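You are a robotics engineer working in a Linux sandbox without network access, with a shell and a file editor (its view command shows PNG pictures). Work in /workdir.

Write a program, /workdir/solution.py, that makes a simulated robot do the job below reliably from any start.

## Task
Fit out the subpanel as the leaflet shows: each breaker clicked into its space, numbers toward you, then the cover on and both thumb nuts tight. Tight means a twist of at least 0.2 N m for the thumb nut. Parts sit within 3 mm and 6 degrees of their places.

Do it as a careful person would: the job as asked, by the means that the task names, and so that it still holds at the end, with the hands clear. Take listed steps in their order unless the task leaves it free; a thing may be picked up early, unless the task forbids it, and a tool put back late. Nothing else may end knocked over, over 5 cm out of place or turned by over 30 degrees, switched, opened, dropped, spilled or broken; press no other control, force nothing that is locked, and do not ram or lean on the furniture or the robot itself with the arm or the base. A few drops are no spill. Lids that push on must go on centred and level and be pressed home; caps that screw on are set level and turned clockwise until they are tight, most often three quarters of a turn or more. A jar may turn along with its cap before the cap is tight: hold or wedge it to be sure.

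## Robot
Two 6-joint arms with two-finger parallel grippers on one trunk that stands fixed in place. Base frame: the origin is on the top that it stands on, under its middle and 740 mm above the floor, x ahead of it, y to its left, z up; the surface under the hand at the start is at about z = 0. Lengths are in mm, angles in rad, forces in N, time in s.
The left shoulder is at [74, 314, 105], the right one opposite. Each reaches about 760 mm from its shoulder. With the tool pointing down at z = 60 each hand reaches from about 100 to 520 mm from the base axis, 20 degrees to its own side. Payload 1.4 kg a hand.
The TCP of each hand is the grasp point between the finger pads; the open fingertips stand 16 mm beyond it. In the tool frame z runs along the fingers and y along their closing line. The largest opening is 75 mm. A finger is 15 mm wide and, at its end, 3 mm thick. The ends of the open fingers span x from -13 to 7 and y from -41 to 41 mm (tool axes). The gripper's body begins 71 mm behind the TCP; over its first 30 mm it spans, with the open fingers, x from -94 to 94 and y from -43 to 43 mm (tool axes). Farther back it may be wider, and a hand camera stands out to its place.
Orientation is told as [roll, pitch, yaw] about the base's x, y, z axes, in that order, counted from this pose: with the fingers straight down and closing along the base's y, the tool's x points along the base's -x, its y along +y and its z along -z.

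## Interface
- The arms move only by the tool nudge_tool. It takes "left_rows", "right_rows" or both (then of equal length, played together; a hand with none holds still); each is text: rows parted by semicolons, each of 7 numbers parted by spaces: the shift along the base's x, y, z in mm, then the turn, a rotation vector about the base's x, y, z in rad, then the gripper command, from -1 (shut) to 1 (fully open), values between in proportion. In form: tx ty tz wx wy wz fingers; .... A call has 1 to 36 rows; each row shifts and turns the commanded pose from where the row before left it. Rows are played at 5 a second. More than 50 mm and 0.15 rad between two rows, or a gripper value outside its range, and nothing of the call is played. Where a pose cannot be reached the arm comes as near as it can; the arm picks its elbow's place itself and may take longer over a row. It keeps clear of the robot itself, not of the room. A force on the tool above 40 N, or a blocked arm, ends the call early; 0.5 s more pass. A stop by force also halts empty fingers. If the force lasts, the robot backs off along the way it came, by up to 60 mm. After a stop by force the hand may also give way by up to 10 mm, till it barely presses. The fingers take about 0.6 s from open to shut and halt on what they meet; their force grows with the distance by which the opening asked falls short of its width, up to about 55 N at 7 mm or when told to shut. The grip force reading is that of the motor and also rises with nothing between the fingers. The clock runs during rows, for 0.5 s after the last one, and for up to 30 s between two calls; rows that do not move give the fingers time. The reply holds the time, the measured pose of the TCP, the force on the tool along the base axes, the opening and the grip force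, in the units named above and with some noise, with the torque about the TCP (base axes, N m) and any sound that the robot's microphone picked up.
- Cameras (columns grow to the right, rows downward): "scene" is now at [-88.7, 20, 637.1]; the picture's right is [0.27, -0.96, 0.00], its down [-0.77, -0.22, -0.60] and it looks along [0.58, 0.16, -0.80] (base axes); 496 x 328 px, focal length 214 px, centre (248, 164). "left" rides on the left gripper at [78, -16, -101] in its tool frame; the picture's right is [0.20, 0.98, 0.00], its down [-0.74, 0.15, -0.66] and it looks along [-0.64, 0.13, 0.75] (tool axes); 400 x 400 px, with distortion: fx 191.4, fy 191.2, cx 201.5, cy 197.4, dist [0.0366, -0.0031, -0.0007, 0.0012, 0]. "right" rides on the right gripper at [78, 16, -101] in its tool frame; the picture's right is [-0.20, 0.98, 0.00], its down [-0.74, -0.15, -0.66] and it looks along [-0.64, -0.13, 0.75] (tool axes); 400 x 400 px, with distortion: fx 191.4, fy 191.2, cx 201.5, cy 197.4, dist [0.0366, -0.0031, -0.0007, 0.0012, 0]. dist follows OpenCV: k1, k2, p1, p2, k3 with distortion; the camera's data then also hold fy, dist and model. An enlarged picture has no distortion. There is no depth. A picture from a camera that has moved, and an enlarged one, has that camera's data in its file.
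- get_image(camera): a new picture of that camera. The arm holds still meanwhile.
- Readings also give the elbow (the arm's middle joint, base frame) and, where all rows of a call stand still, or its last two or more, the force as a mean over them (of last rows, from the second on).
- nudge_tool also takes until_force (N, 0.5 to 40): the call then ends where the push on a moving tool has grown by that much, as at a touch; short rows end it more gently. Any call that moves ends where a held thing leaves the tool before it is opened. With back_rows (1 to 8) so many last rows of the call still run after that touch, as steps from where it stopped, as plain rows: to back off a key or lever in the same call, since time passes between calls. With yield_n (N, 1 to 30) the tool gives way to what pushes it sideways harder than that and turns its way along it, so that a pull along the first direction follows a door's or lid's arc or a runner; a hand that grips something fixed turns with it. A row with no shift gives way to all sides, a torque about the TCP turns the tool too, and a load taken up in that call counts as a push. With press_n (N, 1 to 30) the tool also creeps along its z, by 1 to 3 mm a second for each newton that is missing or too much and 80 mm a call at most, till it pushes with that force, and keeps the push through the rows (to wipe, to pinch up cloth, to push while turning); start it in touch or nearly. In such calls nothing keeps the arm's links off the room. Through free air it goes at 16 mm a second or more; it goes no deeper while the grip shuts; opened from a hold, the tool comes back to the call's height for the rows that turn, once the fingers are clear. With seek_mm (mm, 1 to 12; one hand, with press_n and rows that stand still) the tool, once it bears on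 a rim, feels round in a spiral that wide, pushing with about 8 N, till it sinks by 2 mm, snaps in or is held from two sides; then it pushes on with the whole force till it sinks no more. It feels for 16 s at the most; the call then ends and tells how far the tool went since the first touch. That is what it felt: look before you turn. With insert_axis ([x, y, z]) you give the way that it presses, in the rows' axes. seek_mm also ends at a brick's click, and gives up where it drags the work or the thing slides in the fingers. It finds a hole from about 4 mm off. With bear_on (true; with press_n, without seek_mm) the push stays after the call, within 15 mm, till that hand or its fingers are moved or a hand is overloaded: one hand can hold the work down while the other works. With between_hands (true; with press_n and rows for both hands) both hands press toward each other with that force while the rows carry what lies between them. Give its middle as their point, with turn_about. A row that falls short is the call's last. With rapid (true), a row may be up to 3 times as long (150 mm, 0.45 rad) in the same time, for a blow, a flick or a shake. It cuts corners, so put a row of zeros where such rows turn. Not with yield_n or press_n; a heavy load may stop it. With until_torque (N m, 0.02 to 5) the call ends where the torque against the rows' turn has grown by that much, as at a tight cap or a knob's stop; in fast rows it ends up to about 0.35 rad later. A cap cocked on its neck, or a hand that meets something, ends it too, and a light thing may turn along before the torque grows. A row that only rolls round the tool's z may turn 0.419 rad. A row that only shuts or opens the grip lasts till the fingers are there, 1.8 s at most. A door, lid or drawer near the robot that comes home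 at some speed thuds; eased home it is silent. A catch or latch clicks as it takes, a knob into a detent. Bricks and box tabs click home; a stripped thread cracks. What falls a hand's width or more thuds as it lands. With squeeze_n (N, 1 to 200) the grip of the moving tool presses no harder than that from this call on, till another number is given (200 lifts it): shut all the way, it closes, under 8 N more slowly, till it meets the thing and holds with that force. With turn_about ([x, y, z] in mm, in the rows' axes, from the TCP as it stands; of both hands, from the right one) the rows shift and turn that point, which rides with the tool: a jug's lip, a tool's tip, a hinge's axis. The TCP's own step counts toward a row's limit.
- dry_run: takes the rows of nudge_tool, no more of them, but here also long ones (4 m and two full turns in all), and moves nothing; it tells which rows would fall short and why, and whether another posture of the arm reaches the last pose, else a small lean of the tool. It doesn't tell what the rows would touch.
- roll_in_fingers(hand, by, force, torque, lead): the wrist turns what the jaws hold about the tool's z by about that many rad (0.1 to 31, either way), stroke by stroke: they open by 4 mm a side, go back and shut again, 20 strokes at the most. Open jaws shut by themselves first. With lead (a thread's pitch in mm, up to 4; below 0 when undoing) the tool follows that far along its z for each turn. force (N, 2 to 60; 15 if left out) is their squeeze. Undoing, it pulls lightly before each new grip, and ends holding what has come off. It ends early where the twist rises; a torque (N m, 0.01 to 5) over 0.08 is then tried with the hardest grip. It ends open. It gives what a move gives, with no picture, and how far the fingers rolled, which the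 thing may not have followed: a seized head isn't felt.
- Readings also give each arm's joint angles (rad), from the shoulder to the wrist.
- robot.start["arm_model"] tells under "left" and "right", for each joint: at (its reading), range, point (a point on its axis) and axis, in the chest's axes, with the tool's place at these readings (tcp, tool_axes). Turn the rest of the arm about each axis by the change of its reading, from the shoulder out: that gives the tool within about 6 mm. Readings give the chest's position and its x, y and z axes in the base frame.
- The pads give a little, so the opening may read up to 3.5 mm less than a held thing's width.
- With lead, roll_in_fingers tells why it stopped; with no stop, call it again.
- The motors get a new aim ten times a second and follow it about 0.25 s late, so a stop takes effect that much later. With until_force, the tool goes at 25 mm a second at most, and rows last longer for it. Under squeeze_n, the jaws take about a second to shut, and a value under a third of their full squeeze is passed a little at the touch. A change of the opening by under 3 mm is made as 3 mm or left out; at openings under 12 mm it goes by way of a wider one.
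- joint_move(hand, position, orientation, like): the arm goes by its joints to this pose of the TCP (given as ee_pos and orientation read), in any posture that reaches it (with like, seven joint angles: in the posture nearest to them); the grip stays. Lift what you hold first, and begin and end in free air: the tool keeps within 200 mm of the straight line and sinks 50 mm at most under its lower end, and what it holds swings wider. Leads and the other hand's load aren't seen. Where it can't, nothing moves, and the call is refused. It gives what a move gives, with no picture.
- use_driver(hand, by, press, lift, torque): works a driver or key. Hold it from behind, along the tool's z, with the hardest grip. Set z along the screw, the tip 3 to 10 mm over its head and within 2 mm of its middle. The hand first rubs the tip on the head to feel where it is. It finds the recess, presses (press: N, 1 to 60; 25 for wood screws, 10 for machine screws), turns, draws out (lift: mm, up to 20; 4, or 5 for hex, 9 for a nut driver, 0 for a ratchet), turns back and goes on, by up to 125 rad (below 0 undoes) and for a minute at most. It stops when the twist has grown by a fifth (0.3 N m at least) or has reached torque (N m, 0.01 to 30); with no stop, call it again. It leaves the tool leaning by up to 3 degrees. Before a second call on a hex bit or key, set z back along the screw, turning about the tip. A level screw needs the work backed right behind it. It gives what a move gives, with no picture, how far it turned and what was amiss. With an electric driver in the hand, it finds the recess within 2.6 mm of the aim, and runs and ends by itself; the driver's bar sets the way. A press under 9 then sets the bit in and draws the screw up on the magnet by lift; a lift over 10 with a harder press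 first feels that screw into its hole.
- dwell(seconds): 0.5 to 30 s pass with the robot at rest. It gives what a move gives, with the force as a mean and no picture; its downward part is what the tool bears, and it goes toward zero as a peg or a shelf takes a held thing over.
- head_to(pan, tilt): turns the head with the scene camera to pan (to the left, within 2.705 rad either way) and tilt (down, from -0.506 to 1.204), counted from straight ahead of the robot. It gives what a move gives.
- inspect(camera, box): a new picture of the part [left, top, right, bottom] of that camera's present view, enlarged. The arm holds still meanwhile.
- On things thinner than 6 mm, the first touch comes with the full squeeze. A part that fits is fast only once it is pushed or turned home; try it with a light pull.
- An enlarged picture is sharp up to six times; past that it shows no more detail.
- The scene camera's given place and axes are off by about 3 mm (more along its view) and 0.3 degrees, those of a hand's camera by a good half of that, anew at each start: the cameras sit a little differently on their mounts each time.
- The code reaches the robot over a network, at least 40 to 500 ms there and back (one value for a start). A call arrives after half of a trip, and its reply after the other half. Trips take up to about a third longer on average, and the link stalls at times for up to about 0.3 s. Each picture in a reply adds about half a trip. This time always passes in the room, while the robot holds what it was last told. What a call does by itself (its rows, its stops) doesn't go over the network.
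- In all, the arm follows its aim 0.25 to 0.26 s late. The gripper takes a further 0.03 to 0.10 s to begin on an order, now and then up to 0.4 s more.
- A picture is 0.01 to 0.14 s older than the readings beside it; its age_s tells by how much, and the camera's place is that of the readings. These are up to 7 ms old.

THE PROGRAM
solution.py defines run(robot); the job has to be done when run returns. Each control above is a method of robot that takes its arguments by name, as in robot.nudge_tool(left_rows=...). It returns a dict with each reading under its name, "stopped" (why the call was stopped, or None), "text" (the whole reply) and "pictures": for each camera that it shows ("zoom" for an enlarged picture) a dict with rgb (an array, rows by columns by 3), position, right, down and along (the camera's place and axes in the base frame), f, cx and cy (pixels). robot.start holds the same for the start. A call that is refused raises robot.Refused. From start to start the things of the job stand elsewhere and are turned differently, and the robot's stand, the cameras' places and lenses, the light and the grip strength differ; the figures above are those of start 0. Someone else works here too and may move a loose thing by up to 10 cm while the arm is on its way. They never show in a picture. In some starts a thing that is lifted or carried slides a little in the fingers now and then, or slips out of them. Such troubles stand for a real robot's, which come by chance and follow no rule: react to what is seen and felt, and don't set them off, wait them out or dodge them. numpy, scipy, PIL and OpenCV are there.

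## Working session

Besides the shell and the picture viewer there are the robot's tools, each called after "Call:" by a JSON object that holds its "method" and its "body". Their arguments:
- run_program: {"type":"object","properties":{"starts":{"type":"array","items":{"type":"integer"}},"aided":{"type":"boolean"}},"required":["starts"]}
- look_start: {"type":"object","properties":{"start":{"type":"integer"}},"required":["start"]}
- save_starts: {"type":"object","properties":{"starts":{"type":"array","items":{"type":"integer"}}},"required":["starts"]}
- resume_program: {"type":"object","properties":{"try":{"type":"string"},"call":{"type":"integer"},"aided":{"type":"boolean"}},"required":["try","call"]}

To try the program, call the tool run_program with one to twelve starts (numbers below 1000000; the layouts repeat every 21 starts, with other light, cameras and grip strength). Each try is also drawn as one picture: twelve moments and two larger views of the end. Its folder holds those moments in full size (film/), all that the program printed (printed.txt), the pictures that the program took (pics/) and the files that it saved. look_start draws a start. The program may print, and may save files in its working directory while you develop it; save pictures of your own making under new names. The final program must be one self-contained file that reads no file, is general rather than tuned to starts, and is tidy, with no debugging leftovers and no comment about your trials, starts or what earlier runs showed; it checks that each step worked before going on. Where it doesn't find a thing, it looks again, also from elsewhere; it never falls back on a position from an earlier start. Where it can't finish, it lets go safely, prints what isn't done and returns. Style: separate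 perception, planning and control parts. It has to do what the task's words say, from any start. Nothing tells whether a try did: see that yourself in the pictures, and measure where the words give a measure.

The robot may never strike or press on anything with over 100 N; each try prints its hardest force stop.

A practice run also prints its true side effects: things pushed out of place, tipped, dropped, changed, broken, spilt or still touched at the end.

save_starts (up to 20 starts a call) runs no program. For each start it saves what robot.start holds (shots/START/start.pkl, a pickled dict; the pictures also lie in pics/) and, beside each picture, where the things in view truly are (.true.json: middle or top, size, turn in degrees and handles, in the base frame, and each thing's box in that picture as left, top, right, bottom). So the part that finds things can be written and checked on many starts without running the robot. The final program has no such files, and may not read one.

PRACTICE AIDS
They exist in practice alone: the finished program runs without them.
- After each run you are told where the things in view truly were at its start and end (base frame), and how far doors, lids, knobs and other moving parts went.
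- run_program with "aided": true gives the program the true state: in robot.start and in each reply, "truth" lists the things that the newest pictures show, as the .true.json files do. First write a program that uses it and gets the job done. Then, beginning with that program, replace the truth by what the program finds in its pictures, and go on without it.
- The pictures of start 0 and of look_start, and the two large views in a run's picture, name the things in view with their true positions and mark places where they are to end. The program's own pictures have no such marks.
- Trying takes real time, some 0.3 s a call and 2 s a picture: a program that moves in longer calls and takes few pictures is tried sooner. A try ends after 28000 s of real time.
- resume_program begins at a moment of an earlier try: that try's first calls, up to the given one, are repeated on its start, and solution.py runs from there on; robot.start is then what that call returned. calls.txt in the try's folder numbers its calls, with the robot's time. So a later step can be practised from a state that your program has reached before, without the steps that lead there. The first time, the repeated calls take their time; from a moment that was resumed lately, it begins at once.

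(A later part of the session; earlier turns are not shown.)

View /workdir/pics/m.png

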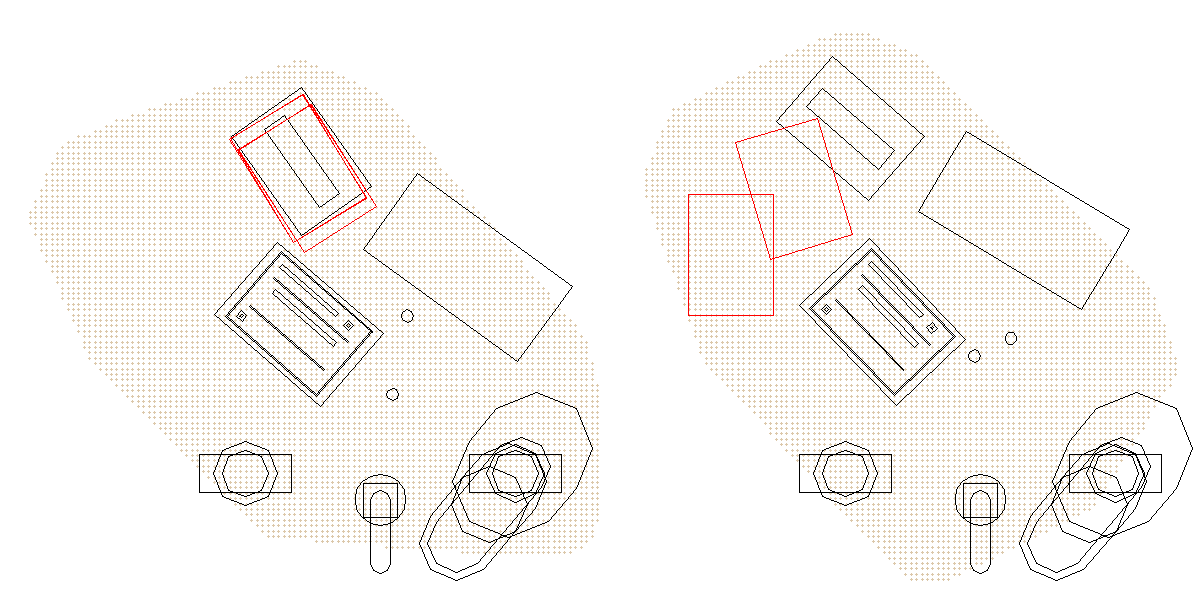

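```bash
cd /workdir && wc -l src/*.py
```

```text
   216 src/arm.py
    52 src/cam.py
    26 src/dbg.py
   216 src/eyes.py
   150 src/fallen.py
   186 src/find.py
   275 src/fit.py
    54 src/harness.py
   584 src/job.py
   122 src/kin.py
   122 src/models.py
   422 src/plan.py
  2425 total
```

```bash
cd /workdir && cat src/plan.py
```

```text
def breaker_hulls(colour):
    w = 24.8 if colour == "green" else 12.2
    return [box((-w, w), (-38, 38), (0, SHOULDER_Z), None), box((-w, w), (-22, 22), (SHOULDER_Z, 71), None)]


def panel_hulls():
    hulls = [box((-155, 155), (-107, 107), (0, 18), None), box((-135, 135), (-95, 95), (18, SEAT_Z), None),
             box((-90, 90), (12, 24), (18, 43), None), box((-115, 50), (66, 76), (18, 34), None)]
    for s in (-1, 1):
        hulls += [box((s * 132, s * 135), (-95, 95), (18, RIM_Z), None), box((-135, 135), (s * 92, s * 95), (18, RIM_Z), None),
                  box((-108, 108), (s * 39, s * 42), (18, 37), None)]
    return hulls + [box((x - r, x + r), (y - r, y + r), (18, z), None) for x, y in STUDS for r, z in ((8, RIM_Z), (3, STUD_Z))]


HULLS = {"panel": panel_hulls(),
         "cover": [box((-135, 135), (-95, 95), (0, 3), None), box((-106, 106), (-27, 27), (3, 21), None)],
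         "nut": [cylinder(0, 0, 13, (0, 16), None, 8)],
         "leaflet": [Solid([(x, y, z) for x in (-212, 212) for y, z in ((-97, 0), (110, 0), (50, 267), (60, 267))], None)],
         **{colour: breaker_hulls(colour) for colour in PAINT}}
FINGERTIP = np.array([(-7, 0, 17.5), (5, 0, 17.5), (7, 0, 5), (-13, 0, 5)])
PAD = np.array([-1.0, 0.0, 10.0])
WIDEST = np.array([(-5.5, y, z, 1) for y in (-36, 36) for z in (-17, -35, -55, -75)])


def load_balls(kind):
    """Balls (x, y, z, radius) that stand for a carried thing, in its own frame."""
    if kind == "cover":
        return np.array([(x, y, 1.5, 1.5) for x in np.linspace(-135, 135, 12) for y in np.linspace(-95, 95, 9)])
    if kind == "nut":
        return np.array([(x, y, 5, 5) for x in (-7, 7) for y in (-7, 7)])
    w = 19 if kind == "green" else 6
    return np.array([(x, y, z, 6) for x in (-w, 0, w) for y in (-33, -11, 11, 33) for z in (6, 23, 40)])


def hand_balls(gap, camera):
    """Balls (x, y, z, radius) that cover the gripper and its camera, in the tool frame."""
    finger = [(3, 2, 14, 2.5), (-5, 2, 14, 2.5), (4, 3, 5, 3.5), (-10, 3, 5, 4), (2, 4, -8, 5), (-17, 5, -8, 6),
              (0, 7, -24, 8), (-26, 8, -24, 9), (-3, 10, -42, 11), (-25, 10, -42, 11), (-46, 10, -42, 11)]
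    finger += [(x, 13, -62, 14) for x in (-6, -31, -56, -81)]
    balls = [(x, s * (gap / 2 + y), z, r) for x, y, z, r in finger for s in (-1, 1)]
    balls += [(x, y, -87, 18) for x in (-77, -44, -11) for y in (-27, 0, 27)]
    balls += [(-44, 0, z, 33) for z in (-115, -145)]
    balls += [(*(camera + [6, 0, -8]), 17.5)] + [(x, camera[1] * x / 84, x / 5 - 128, 7) for x in (5, 25, 45, 62)]
    return np.array(balls, float)


class Grip:
    """A way to take a thing. T: the tool's pose in the thing's frame; held: the same once the pads have squared it.
    The fingertips reach down to the floor at a place of a frame in the thing. With steady grips it may be fitted."""

    def __init__(self, turn, lean, floor, width, at=(0.0, 0.0), skew=0.0, cost=0.0, steady=False, frame=np.eye(4)):
        R = rot(UP * turn) @ rot([0, lean, 0]) @ np.diag([1.0, -1.0, -1.0])
        pad = np.array([*at, floor - ((FINGERTIP - PAD) @ R[2]).min()])
        self.held = frame @ pose(R, pad - R @ PAD)
        self.T = frame @ pose(rot(UP * skew), pad) @ pose(R, -R @ PAD)
        self.width, self.opening = width, min(width + 22 + 70 * abs(skew), FULL_GAP)
        self.cost, self.steady = cost + abs(lean - 0.14) + abs(skew), steady

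    def is_like(self, other, angle):
        return np.vdot(self.T[:3, :3], other.T[:3, :3]) > 1 + 2 * np.cos(angle)


def grips_for(kind):
    """A breaker is held off its middle, so that the fingers stay clear of its neighbour in the panel."""
    steep, leaning = np.arange(-0.12, 0.4, 0.1), np.r_[np.arange(0.48, 1.0, 0.1), np.arange(1.04, 1.3, 0.05)]
    inward = [-0.25, -0.4, -0.55]
    if kind == "cover":
        grips = [Grip(turn, lean, 4.0, 53, steady=lean < 0.4) for turn in (0, np.pi) for lean in [*steep, *leaning[:3]]]
    elif kind == "nut":
        grips = [Grip(turn, lean, 4.0, 25, steady=True) for turn in TURNS for lean in steep]
        grips += [Grip(turn, lean, 4.0, 25, cost=0.3) for turn in np.arange(48) * np.pi / 24 for lean in [*steep[::2], *leaning[:5], *inward]]
    else:
        grips = [Grip(turn, lean, SHOULDER_Z + 1.2, 44, (3, 0), steady=True) for turn in (0, np.pi) for lean in steep]
        grips += [Grip(turn, lean, SHOULDER_Z + 0.8, 44, skew=skew, cost=0.25 + 2 * abs(skew))
                  for turn in (0, np.pi) for lean in [*steep, *leaning, *inward] for skew in (0, -0.2, 0.2, -0.35, 0.35)]
        grips += [Grip(turn, lean, floor, 49.4 if kind == "green" else 24, (0, y), skew, 0.15 + abs(y) / 100)
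                  for turn in (np.pi / 2, -np.pi / 2) for lean in [*steep, *leaning, *inward]
                  for skew in (0, -0.25, 0.25, -0.5, 0.5, -0.7, 0.7)
                  for y, floor in ((0, 40), (0, 49), (12, 47), (-12, 47), (25, 30), (-25, 30))]
    return sorted(grips, key=lambda grip: grip.cost)


def loose_grips_for(kind):
    """Grips from all round each pair of parallel faces, for a thing that has toppled or leans on something."""
    across, upward = rot(UP * np.pi / 2), rot([np.pi / 2, 0, 0])
    if kind == "cover":
        faces = [(np.eye(3), (x, 0, 12), 53, abs(x) / 100) for x in (0, -40, 40)]
    elif kind == "nut":
        faces = [(rot(UP * turn), (0, 0, z), 25, 0) for turn in TURNS[:6] for z in (3.5, 8.5, 12)]
    else:
        xs, width = ((0, -14, 14), 49.4) if kind == "green" else ((0, -4, 4), 24)
        faces = [(np.eye(3), (x, 0, z), 44, (z - 55) / 40) for x in xs for z in (56, 59, 62)]
        faces += [(across, (0, y, z), width, 0) for y, z in ((0, 30), (0, 46), (0, 14), (22, 14), (-22, 14), (22, 32), (-22, 32))]
        faces += [(upward, (x, y, SHOULDER_Z / 2), SHOULDER_Z, 0.3) for x in xs for y in (-34, 34)]
    return [Grip(turn, 0, -7.5, width, cost=cost, frame=pose(R @ rot([0, angle, 0]), pad))
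            for R, pad, width, cost in faces for angle in np.arange(-15, 17) * np.pi / 16 for turn in (0, np.pi)]


def backing(tool):
    """The way by which the open fingers come away from a thing: upward, but square to their closing line."""
    return unit(UP - tool[2, 1] * tool[:3, 1])


def backed(tool, distance):
    return pose(None, distance * backing(tool)) @ tool


def handy(tool):
    """Whether a tool pose points down enough, with its fingers closing level enough, to be worth trying."""
    return tool[2, 2] < -0.4 and abs(tool[2, 1]) < 0.8


def dragged(T, point, way, length):
    """The poses that the cover passes when this point of it is drawn along a way (a unit vector)."""
    gyration, step, poses = 125.0, 10.0, [T]
    while len(poses) <= length / step:
        lever = T[:2, :2] @ point
        turn = step * (lever[0] * way[1] - lever[1] * way[0]) / (gyration ** 2 + lever @ lever)
        turned = flat_pose(0, 0, yaw_of(T) + turn)
        T = pose(turned[:3, :3], np.r_[T[:2, 3] + lever + step * way - turned[:2, :2] @ point, 0])
        poses.append(T)
    return np.array(poses)


GRIPS = {kind: grips_for(kind) for kind in ("cover", "nut", *PAINT)}
LOOSE_GRIPS = {kind: loose_grips_for(kind) for kind in GRIPS}
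TWISTING = [Grip(0, lean, 5.0, 25) for lean in (0.24, 0.34, 0.12, 0.44, 0.0)]


class Obstacles:
    """The convex solids of a scene, for telling distances quickly."""

    def __init__(self, scene):
        planes = [solid.planes @ inv(T) for solids, T in scene for solid in solids]
        self.planes, self.starts = np.concatenate(planes), np.cumsum([0] + [len(p) for p in planes[:-1]])

    def apart(self, points):
        """About how far each point is from the nearest solid; never more than it truly is."""
        def nearest(some):
            return np.maximum.reduceat(some @ self.planes[:, :3].T + self.planes[:, 3], self.starts, axis=1).min(1)
        return in_parts(nearest, points.reshape(-1, 3), 500).reshape(points.shape[:-1])


class Planner:
    """Grips, free spots and free ways for one arm among the things on the table."""

    def __init__(self, arm, idle, things):
        self.arm, self.idle, self.things, self.table = arm, idle, things, None
        p = arm.kin.points
        wrist = apply(arm.kin.tool, arm.kin.wrist)
        self.arm_balls = [(2, np.array([(*(p[2] + (p[3] - p[2]) * s), 38) for s in (0.2, 0.4, 0.6, 0.8, 1)])),
                          (3, np.array([(*wrist, 42), (*(wrist + (p[4] - wrist) * 1.4), 36)]))]
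        self.note_robot()

    def note_robot(self):
        """Take note of the robot's own parts that stand still, as the idle arm is now."""
        arm, idle = self.arm, self.idle
        ends = [*idle.kin.chain(idle.q)[0][1:4], *apply(idle.pose(), [idle.kin.wrist, (-20, 0, -50)])]
        berth = [capsule(a, b, radius) for a, b, radius in zip(ends, ends[1:], (65, 84, 84, 125))]
        self.fixed = [(MAST + berth, np.eye(4))] + [(FOOT + [capsule(0 * UP, 105 * UP, radius)], pose(None, each.kin.base))
                                                    for each, radius in ((arm, 72), (idle, 64))]
        self.idle_shoulder = apply(idle.kin.links(idle.q)[0], idle.kin.points[1] + [(20, y, 0) for y in (-15, 15)])

    def obstacles(self, ignore=()):
        robot = [(solids, pose(None, self.arm.errors[6:9]) @ T) for solids, T in self.fixed]
        return Obstacles(robot + [(HULLS[thing.kind], thing.T) for thing in self.things if thing not in ignore])

    def clearance(self, path, gap, obstacles, load=None, tips=True, table=True):
        """For each set of link angles, the least distance from the arm, hand and load to anything."""
        arm, q = self.arm, np.atleast_2d(path)
        links, tool = pose(None, arm.errors[6:9]) @ arm.kin.links(q + arm.errors[:6]), arm.pose(q)
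        hand = hand_balls(gap, arm.camera[:3, 3])
        groups = [(tool, hand if tips else hand[hand[:, 2] < -15])] + [(links[:, j], b) for j, b in self.arm_balls]
        if load is not None:
            groups.append((tool @ load[1], load_balls(load[0])))
        centres = [b[:, :3] @ T[:, :3, :3].transpose(0, 2, 1) + T[:, None, :3, 3] for T, b in groups]
        shoulder, elbow = (links[:, None, 1, :3] @ np.r_[point, 1] for point in arm.kin.points[1:3])
        along = ((centres[0] - shoulder) * (elbow - shoulder)).sum(-1, keepdims=True) / arm.kin.upper ** 2
        upper_arm = np.linalg.norm(centres[0] - shoulder - along.clip(0, 1) * (elbow - shoulder), axis=-1) - 42
        centres, radii = np.concatenate(centres, 1), np.concatenate([b[:, 3] for _, b in groups])
        apart = np.minimum(obstacles.apart(centres), centres[..., 2] if table else np.inf)
        widest = arm.kin.forward(q)[:, :3] @ WIDEST.T
        other_arm = np.linalg.norm(widest[..., None] - self.idle_shoulder.T[:, None], axis=1) - 55
        return np.min([(apart - radii).min(1), (upper_arm - groups[0][1][:, 3]).min(1), other_arm.min((1, 2))], 0)

    def reach(self, T, most=1.3):
        """Link angles for the tool pose, leaning outward as little as its reach demands."""
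        out = unit((T[:3, 3] - self.arm.kin.base) * [1, 1, 0])
        for lean in np.arange(0, most + 0.01, 0.04):
            q, margin = self.arm.solve(pose(rot(np.cross(out, UP) * lean) @ T[:3, :3], T[:3, 3]))
            if margin > 0.04:
                return q
        return None

    def above(self, T, height):
        """The tool pose from which to come down to T: higher by so much, and drawn in or leant as its reach demands."""
        out = unit((T[:3, 3] - self.arm.kin.base) * [1, 1, 0])
        for lean, back in ((0, 0), (0, 0.3), (0.1, 0), (0.2, 0), (0.1, 0.5), (0.3, 0.3)):
            raised = pose(rot(np.cross(out, UP) * lean) @ T[:3, :3], T[:3, 3] + height * (backing(T) - back * out))
            if self.arm.solve(raised)[1] > 0.04:
                return raised
        return None

    def allows(self, tool, gap, obstacles, rise=15.0, room=6.0):
        """Whether the hand can be at this pose, and come away from there."""
        path = []
        for up in np.linspace(0, rise, 2 + (rise > 30)):
            q, margin = self.arm.solve(backed(tool, up))
            if margin < 0.05:
                return False
            path.append(q)
        if self.clearance(path, gap, obstacles, tips=False).min() < room or self.clearance(path, gap, obstacles).min() < 0:
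            return False
        hover = self.above(tool, 55)
        return hover is not None and self.clearance(self.arm.solve(hover)[0], gap, obstacles)[0] > 3

    def own_room(self, kind, T, grip):
        """The least distance between the open hand and the thing at T itself on the way into a grip."""
        balls, own = hand_balls(grip.opening, self.arm.camera[:3, 3]), Obstacles([(HULLS[kind], T)])
        return min((own.apart(apply(backed(T @ grip.T, up), balls[:, :3])) - balls[:, 3]).min() for up in (0, 12, 28))

    def takes(self, kind, T, grips, obstacles, room=6.0, rise=15.0):
        """Those of the grips that the hand can take on a thing that lies at T."""
        return (grip for grip in grips if handy(T @ grip.T) or upright(T)
                if self.allows(T @ grip.T, grip.opening, obstacles, rise, room) and self.own_room(kind, T, grip) > -0.5)

    def picks(self, thing, obstacles, grips=None):
        """The grips that the hand can take on a thing where it is, but for those like one that has failed on it.
        Those like the one that it is set for come first, and those close to the robot's own body later."""
        def untried(grips):
            return [grip for grip in grips if not any(grip.is_like(old, 0.15) for old in thing.failed)]

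        def room(grip, obstacles):
            return self.clearance(self.arm.solve(thing.T @ grip.T)[0], grip.opening, obstacles, table=False)[0]

        def awkwardness(grip):
            tool, least = thing.T @ grip.T, min(room(grip, obstacles), self.own_room(kind, thing.T, grip), 5)
            return grip.cost + 0.6 * np.hypot(*tool[:2, 2]) + 0.6 * abs(tool[2, 1]) + max(grip.T[2, 2] + 0.6, 0) - 0.12 * least

        def possible(chosen):
            if upright(thing.T):
                yield from self.takes(kind, thing.T, filter(chosen, untried(grips or GRIPS[kind])), obstacles, rise=rise)
            if grips is None and (thing.propped or not upright(thing.T)):
                loose = untried(grip for grip in LOOSE_GRIPS[kind] if chosen(grip) and handy(thing.T @ grip.T))
                yield from sorted(self.takes(kind, thing.T, loose, obstacles, rise=rise), key=awkwardness)

        def aimed_at(grip):
            return thing.aim is not None and grip.is_like(thing.aim, 0.22)

        kind, rise, robot, cramped = thing.kind, 35.0 if thing.propped else 15.0, self.obstacles(self.things), []
        yield from possible(aimed_at)
        for grip in possible(lambda grip: not aimed_at(grip)):
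            while cramped and grip.cost > cramped[0].cost + 0.6:
                yield cramped.pop(0)
            if room(grip, robot) > 22:
                yield grip
            else:
                cramped.append(grip)
        yield from cramped

    def on_table(self, xy):
        """How far points lie inside the table's outline."""
        return -(xy @ self.table[:, :2].T + self.table[:, 2]).max(-1)

    def spots(self, thing, goal_yaw, rest):
        """Free poses on the table to which a thing could be moved, the handiest first."""
        xy, base, yaw = GRID[::7, ::7].reshape(-1, 2), self.arm.kin.base[:2], yaw_of(thing.T)
        xy = xy[(self.on_table(xy) > (110 if thing.kind == "cover" else 70)) & (np.linalg.norm(xy - base, axis=1) < 620)]
        places = np.c_[xy, np.zeros(len(xy))]
        remote = np.linalg.norm(xy - thing.T[:2, 3], axis=1) + 2 * np.abs(np.linalg.norm(xy - base, axis=1) - 380)
        obstacles, balls, found = self.obstacles([thing]), load_balls(thing.kind), []
        for turn in yaw + np.r_[wrap(goal_yaw - yaw) * np.array([0, 0.5, 1]), -0.5, 0.5] if upright(thing.T) else TURNS:
            T = flat_pose(0, 0, turn) @ rest
            rooms = (obstacles.apart(apply(T, balls[:, :3]) + places[:, None]) - balls[:, 3]).min(1)
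            costs = remote + 60 * abs(wrap(goal_yaw - turn)) * upright(rest) - 4 * np.minimum(rooms, 55)
            found += [(cost, pose(None, place) @ T) for cost, place, room in zip(costs, places, rooms) if room > 20]
        return [T for _, T in sorted(found, key=lambda spot: spot[0])]

    def spot_for(self, thing, holds, grips, goal_yaw, suits=lambda T: True):
        """One of the holds (grip, tool pose on the thing) and a spot to put the thing: upright, where one of the
        grips can follow, or else so that it can be stood up from there."""
        obstacles, kind = self.obstacles([thing]), thing.kind
        for rest in RESTS[kind][:1 if upright(thing.T) else None]:
            level_holds = [(grip, held) for grip, held in holds if abs((rest @ held)[2, 1]) < 0.2 and (rest @ held)[2, 2] < -0.25][:6]
            following = grips if upright(rest) else [
                grip for grip in LOOSE_GRIPS[kind] if grip.T[2, 2] < -0.45 and (rest @ grip.T)[2, 2] < -0.6
                and abs((rest @ grip.T)[2, 1]) < 0.1 and self.own_room(kind, rest, grip) > 1][:12]
            for T in self.spots(thing, goal_yaw, rest)[:700] if level_holds and following else ():
                grip = next((g for g, held in level_holds if self.allows(T @ held, g.opening, obstacles, room=8)), None)
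                if grip and suits(T) and next(self.takes(kind, T, following, obstacles, 14), None):
                    return grip, T
        return None

    def goal_grips(self, thing, goal):
        """The grips with which a thing can be set at its goal."""
        obstacles = self.obstacles([thing])
        goals = [goal @ flat_pose(0, 0, turn) for turn in (TURNS if thing.kind == "nut" else [0])]
        return [grip for grip in GRIPS[thing.kind]
                if grip.steady and any(self.allows(T @ grip.T, grip.opening, obstacles, 25, 3) for T in goals)]

    def stroke(self, nut, seat, held, gap):
        """The longest clockwise turn that the tool can give a nut round its seat: the nut's poses along it."""
        obstacles, runs = self.obstacles([nut]), [[]]
        poses = [seat @ flat_pose(0, 0, turn) for turn in np.arange(0, 2 * np.pi, 0.1)]
        for T, (q, margin) in sorted(((T, self.arm.solve(T @ held)) for T in poses), key=lambda step: self.arm.roll(step[1][0])):
            if margin > 0.04 and abs(q[5]) < 1.8 and self.clearance(q, gap, obstacles, tips=False)[0] > 5:
                runs[-1].append(T)
            else:
                runs.append([])
        return max(runs, key=len)

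    def staging(self, thing, goal_grips, goal_yaw, suits=lambda T: True):
        """A grip and a spot that bring a thing a step nearer to being taken with one of the goal grips."""
        grips = list(islice(self.picks(thing, self.obstacles([thing])), 6 if upright(thing.T) else 60))
        following = goal_grips if upright(thing.T) else GRIPS[thing.kind][:60]
        return self.spot_for(thing, [(grip, grip.held) for grip in grips], following, goal_yaw, suits)

    def next_move(self, thing, goal):
        """What to take next, with which grip, and where to put it down on the way (None: carry it to its goal)."""
        grips = self.goal_grips(thing, goal)
        direct = grips and upright(thing.T) and next(self.picks(thing, self.obstacles([thing]), grips), None)
        if direct:
            return thing, direct, None
        staged = self.staging(thing, grips, yaw_of(goal))
        if staged:
            return thing, *staged
        loose = [other for other in self.things if other.kind in GRIPS and not other.fitted]
        for grip in islice(self.picks(thing, self.obstacles(loose)), 3):
            def clear_of(kind, T):
                return self.allows(thing.T @ grip.T, grip.opening, Obstacles([(HULLS[kind], T)]))

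            def well_clear_of(kind, T):
                q = self.arm.solve(thing.T @ grip.T)[0]
                return self.clearance(q, grip.opening, Obstacles([(HULLS[kind], T)]), table=False)[0] > 30
            for other in loose:
                if other is not thing and not clear_of(other.kind, other.T):
                    steady = [g for g in GRIPS[other.kind] if g.steady]
                    staged = self.staging(other, steady, yaw_of(goal), lambda T: well_clear_of(other.kind, T))
                    if staged:
                        return other, *staged
        return None

    def fingertip_poses(self, point):
        """Tool poses, steepest first, that put the shut fingers' tip on a point."""
        out = point - self.arm.kin.base
        for lean in np.arange(0.1, 1.15, 0.1):
            for roll in (0, 0.8, -0.8, 1.2, -1.2, 1.5, -1.5, 1.8, -1.8):
                R = rot(UP * np.arctan2(out[1], out[0])) @ rot([0, -lean, 0]) @ TOOL_DOWN @ rot(UP * roll)
                yield pose(R, point - R @ FINGERTIP[(FINGERTIP @ R[2]).argmin()])

    def drag_for(self, cover):
        """A tool pose with its fingertips in the cover's slot, and the shift that best draws the cover within reach."""
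        obstacles, base = self.obstacles([cover]), self.arm.kin.base
        own, balls = Obstacles([(SOLIDS["cover"], cover.T)]), hand_balls(0, self.arm.camera[:3, 3])
        least = balls[:, 3] + np.where(balls[:, 2] < -50, 8, -4)
        rim = np.array([(x, y, 2) for x, y, _, _ in load_balls("cover") if abs(x) > 134 or abs(y) > 94])
        at_first = obstacles.apart(apply(cover.T, rim)).min()
        wrists = np.array([apply(Grip(turn, 0.3, 4.0, 53).T, self.arm.kin.wrist) for turn in (0, np.pi)])
        haven, options = (self.spots(cover, yaw_of(cover.T), np.eye(4)) or [pose(None, base)])[0], []
        for x in (-70, -50, -25, 0, 25, 50, 70):
            tools = [T for y in (0, -9, 9) for T in self.fingertip_poses(apply(cover.T, [x, y, 3.5]))
                     if (own.apart(apply(T, balls[:, :3])) > least).all() and self.allows(T, 0, obstacles, room=10)]
            tools = sorted(tools, key=lambda T: T[2, 2])[:8]
            for angle in np.arange(24) * np.pi / 12 if tools else ():
                way = np.array([np.cos(angle), np.sin(angle)])
                paths = np.array([dragged(cover.T, np.array([x + slide, 0]), way, 220) for slide in np.sign(x) * np.array([5, 25])])
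                room = obstacles.apart(rim @ paths[..., :3, :3].swapaxes(-1, -2) + paths[..., None, :3, 3]).min((0, 2))
                fine = (room >= np.minimum(16, at_first - 1 + np.arange(len(room)))) & (self.on_table(paths[0, :, :2, 3]) > 80)
                for n in range(4, len(room) if fine.all() else fine.argmin(), 2):
                    far = np.linalg.norm((apply(paths[0, n], wrists) - base)[:, :2], axis=1).min()
                    far = max(far, 400) + 0.5 * np.linalg.norm((paths[0, n] - haven)[:2, 3])
                    options.append((far - 0.7 * min(room[n], 60) + 0.5 * n + 150 * tools[0][2, 2], tools, np.r_[way * (10 * n + 10), 0]))
        for _, tools, shift in sorted(options, key=lambda option: option[0]):
            for T in tools:
                if all(self.allows(pose(None, shift * s) @ T, 0, obstacles, room=10) for s in (1, 0.75, 0.5, 0.25)):
                    return T, shift
        return None

    def route(self, start, goal, gap, load=None, ignore=(), room=22.0):
        """Link angles to pass through from start to goal, keeping room round the arm. None: no way found."""
        obstacles, limits = self.obstacles(ignore), self.arm.kin.limits
        ends = np.array([start, goal])
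        at_ends = self.clearance(ends, gap, obstacles, load)
        lever = np.array([400, 450, 350, 240, 200, 120])

        def free(a, b):
            path = np.linspace(a, b, int(np.linalg.norm((b - a) * lever) / 14) + 2)
            away = np.linalg.norm((path[:, None] - ends) * lever, axis=2)
            needed = np.minimum(room, (at_ends - 1 + 0.12 * away).min(1))
            return (self.clearance(path, gap, obstacles, load) >= needed).all()

        def lifted(q):
            T = self.arm.pose(q)
            inward = unit((self.arm.kin.base - T[:3, 3]) * [1, 1, 0])
            found = [self.reach(pose(None, UP * up + inward * back) @ T)
                     for back in (0, 70, 140) for up in (40, 90, 150, 220)]
            return [q] + [v for v in found if v is not None and free(q, v)]

        def length(path):
            return np.linalg.norm(np.diff(path, axis=0) * lever, axis=1).sum()

        if free(start, goal):
            return [goal]
        firsts, lasts = lifted(start), lifted(goal)
        for a, b in sorted(((a, b) for a in firsts for b in lasts), key=lambda v: length([start, *v, goal])):
            if free(a, b):
                return [v for v in (a, b) if v is not start and v is not goal] + [goal]
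        random, ways = np.random.default_rng(0), []
        for _ in range(150):
            via = start + (goal - start) * random.uniform() + random.normal(size=6) * [0.15, 0.4, 0.4, 0.4, 0.3, 0.3]
            via = np.clip(via - [0, 0.3, 0, 0, 0, 0], limits[:, 0] + 0.1, limits[:, 1] - 0.1)
            if self.arm.solve(self.arm.pose(via))[1] > 0.05:
                a = next((v for v in firsts if free(v, via)), None)
                b = None if a is None else next((v for v in lasts if free(via, v)), None)
                if b is not None:
                    ways.append([v for v in (a, via, b) if v is not start and v is not goal] + [goal])
            if len(ways) > 3:
                break
        return min(ways, key=lambda way: length([start] + way), default=None)
```

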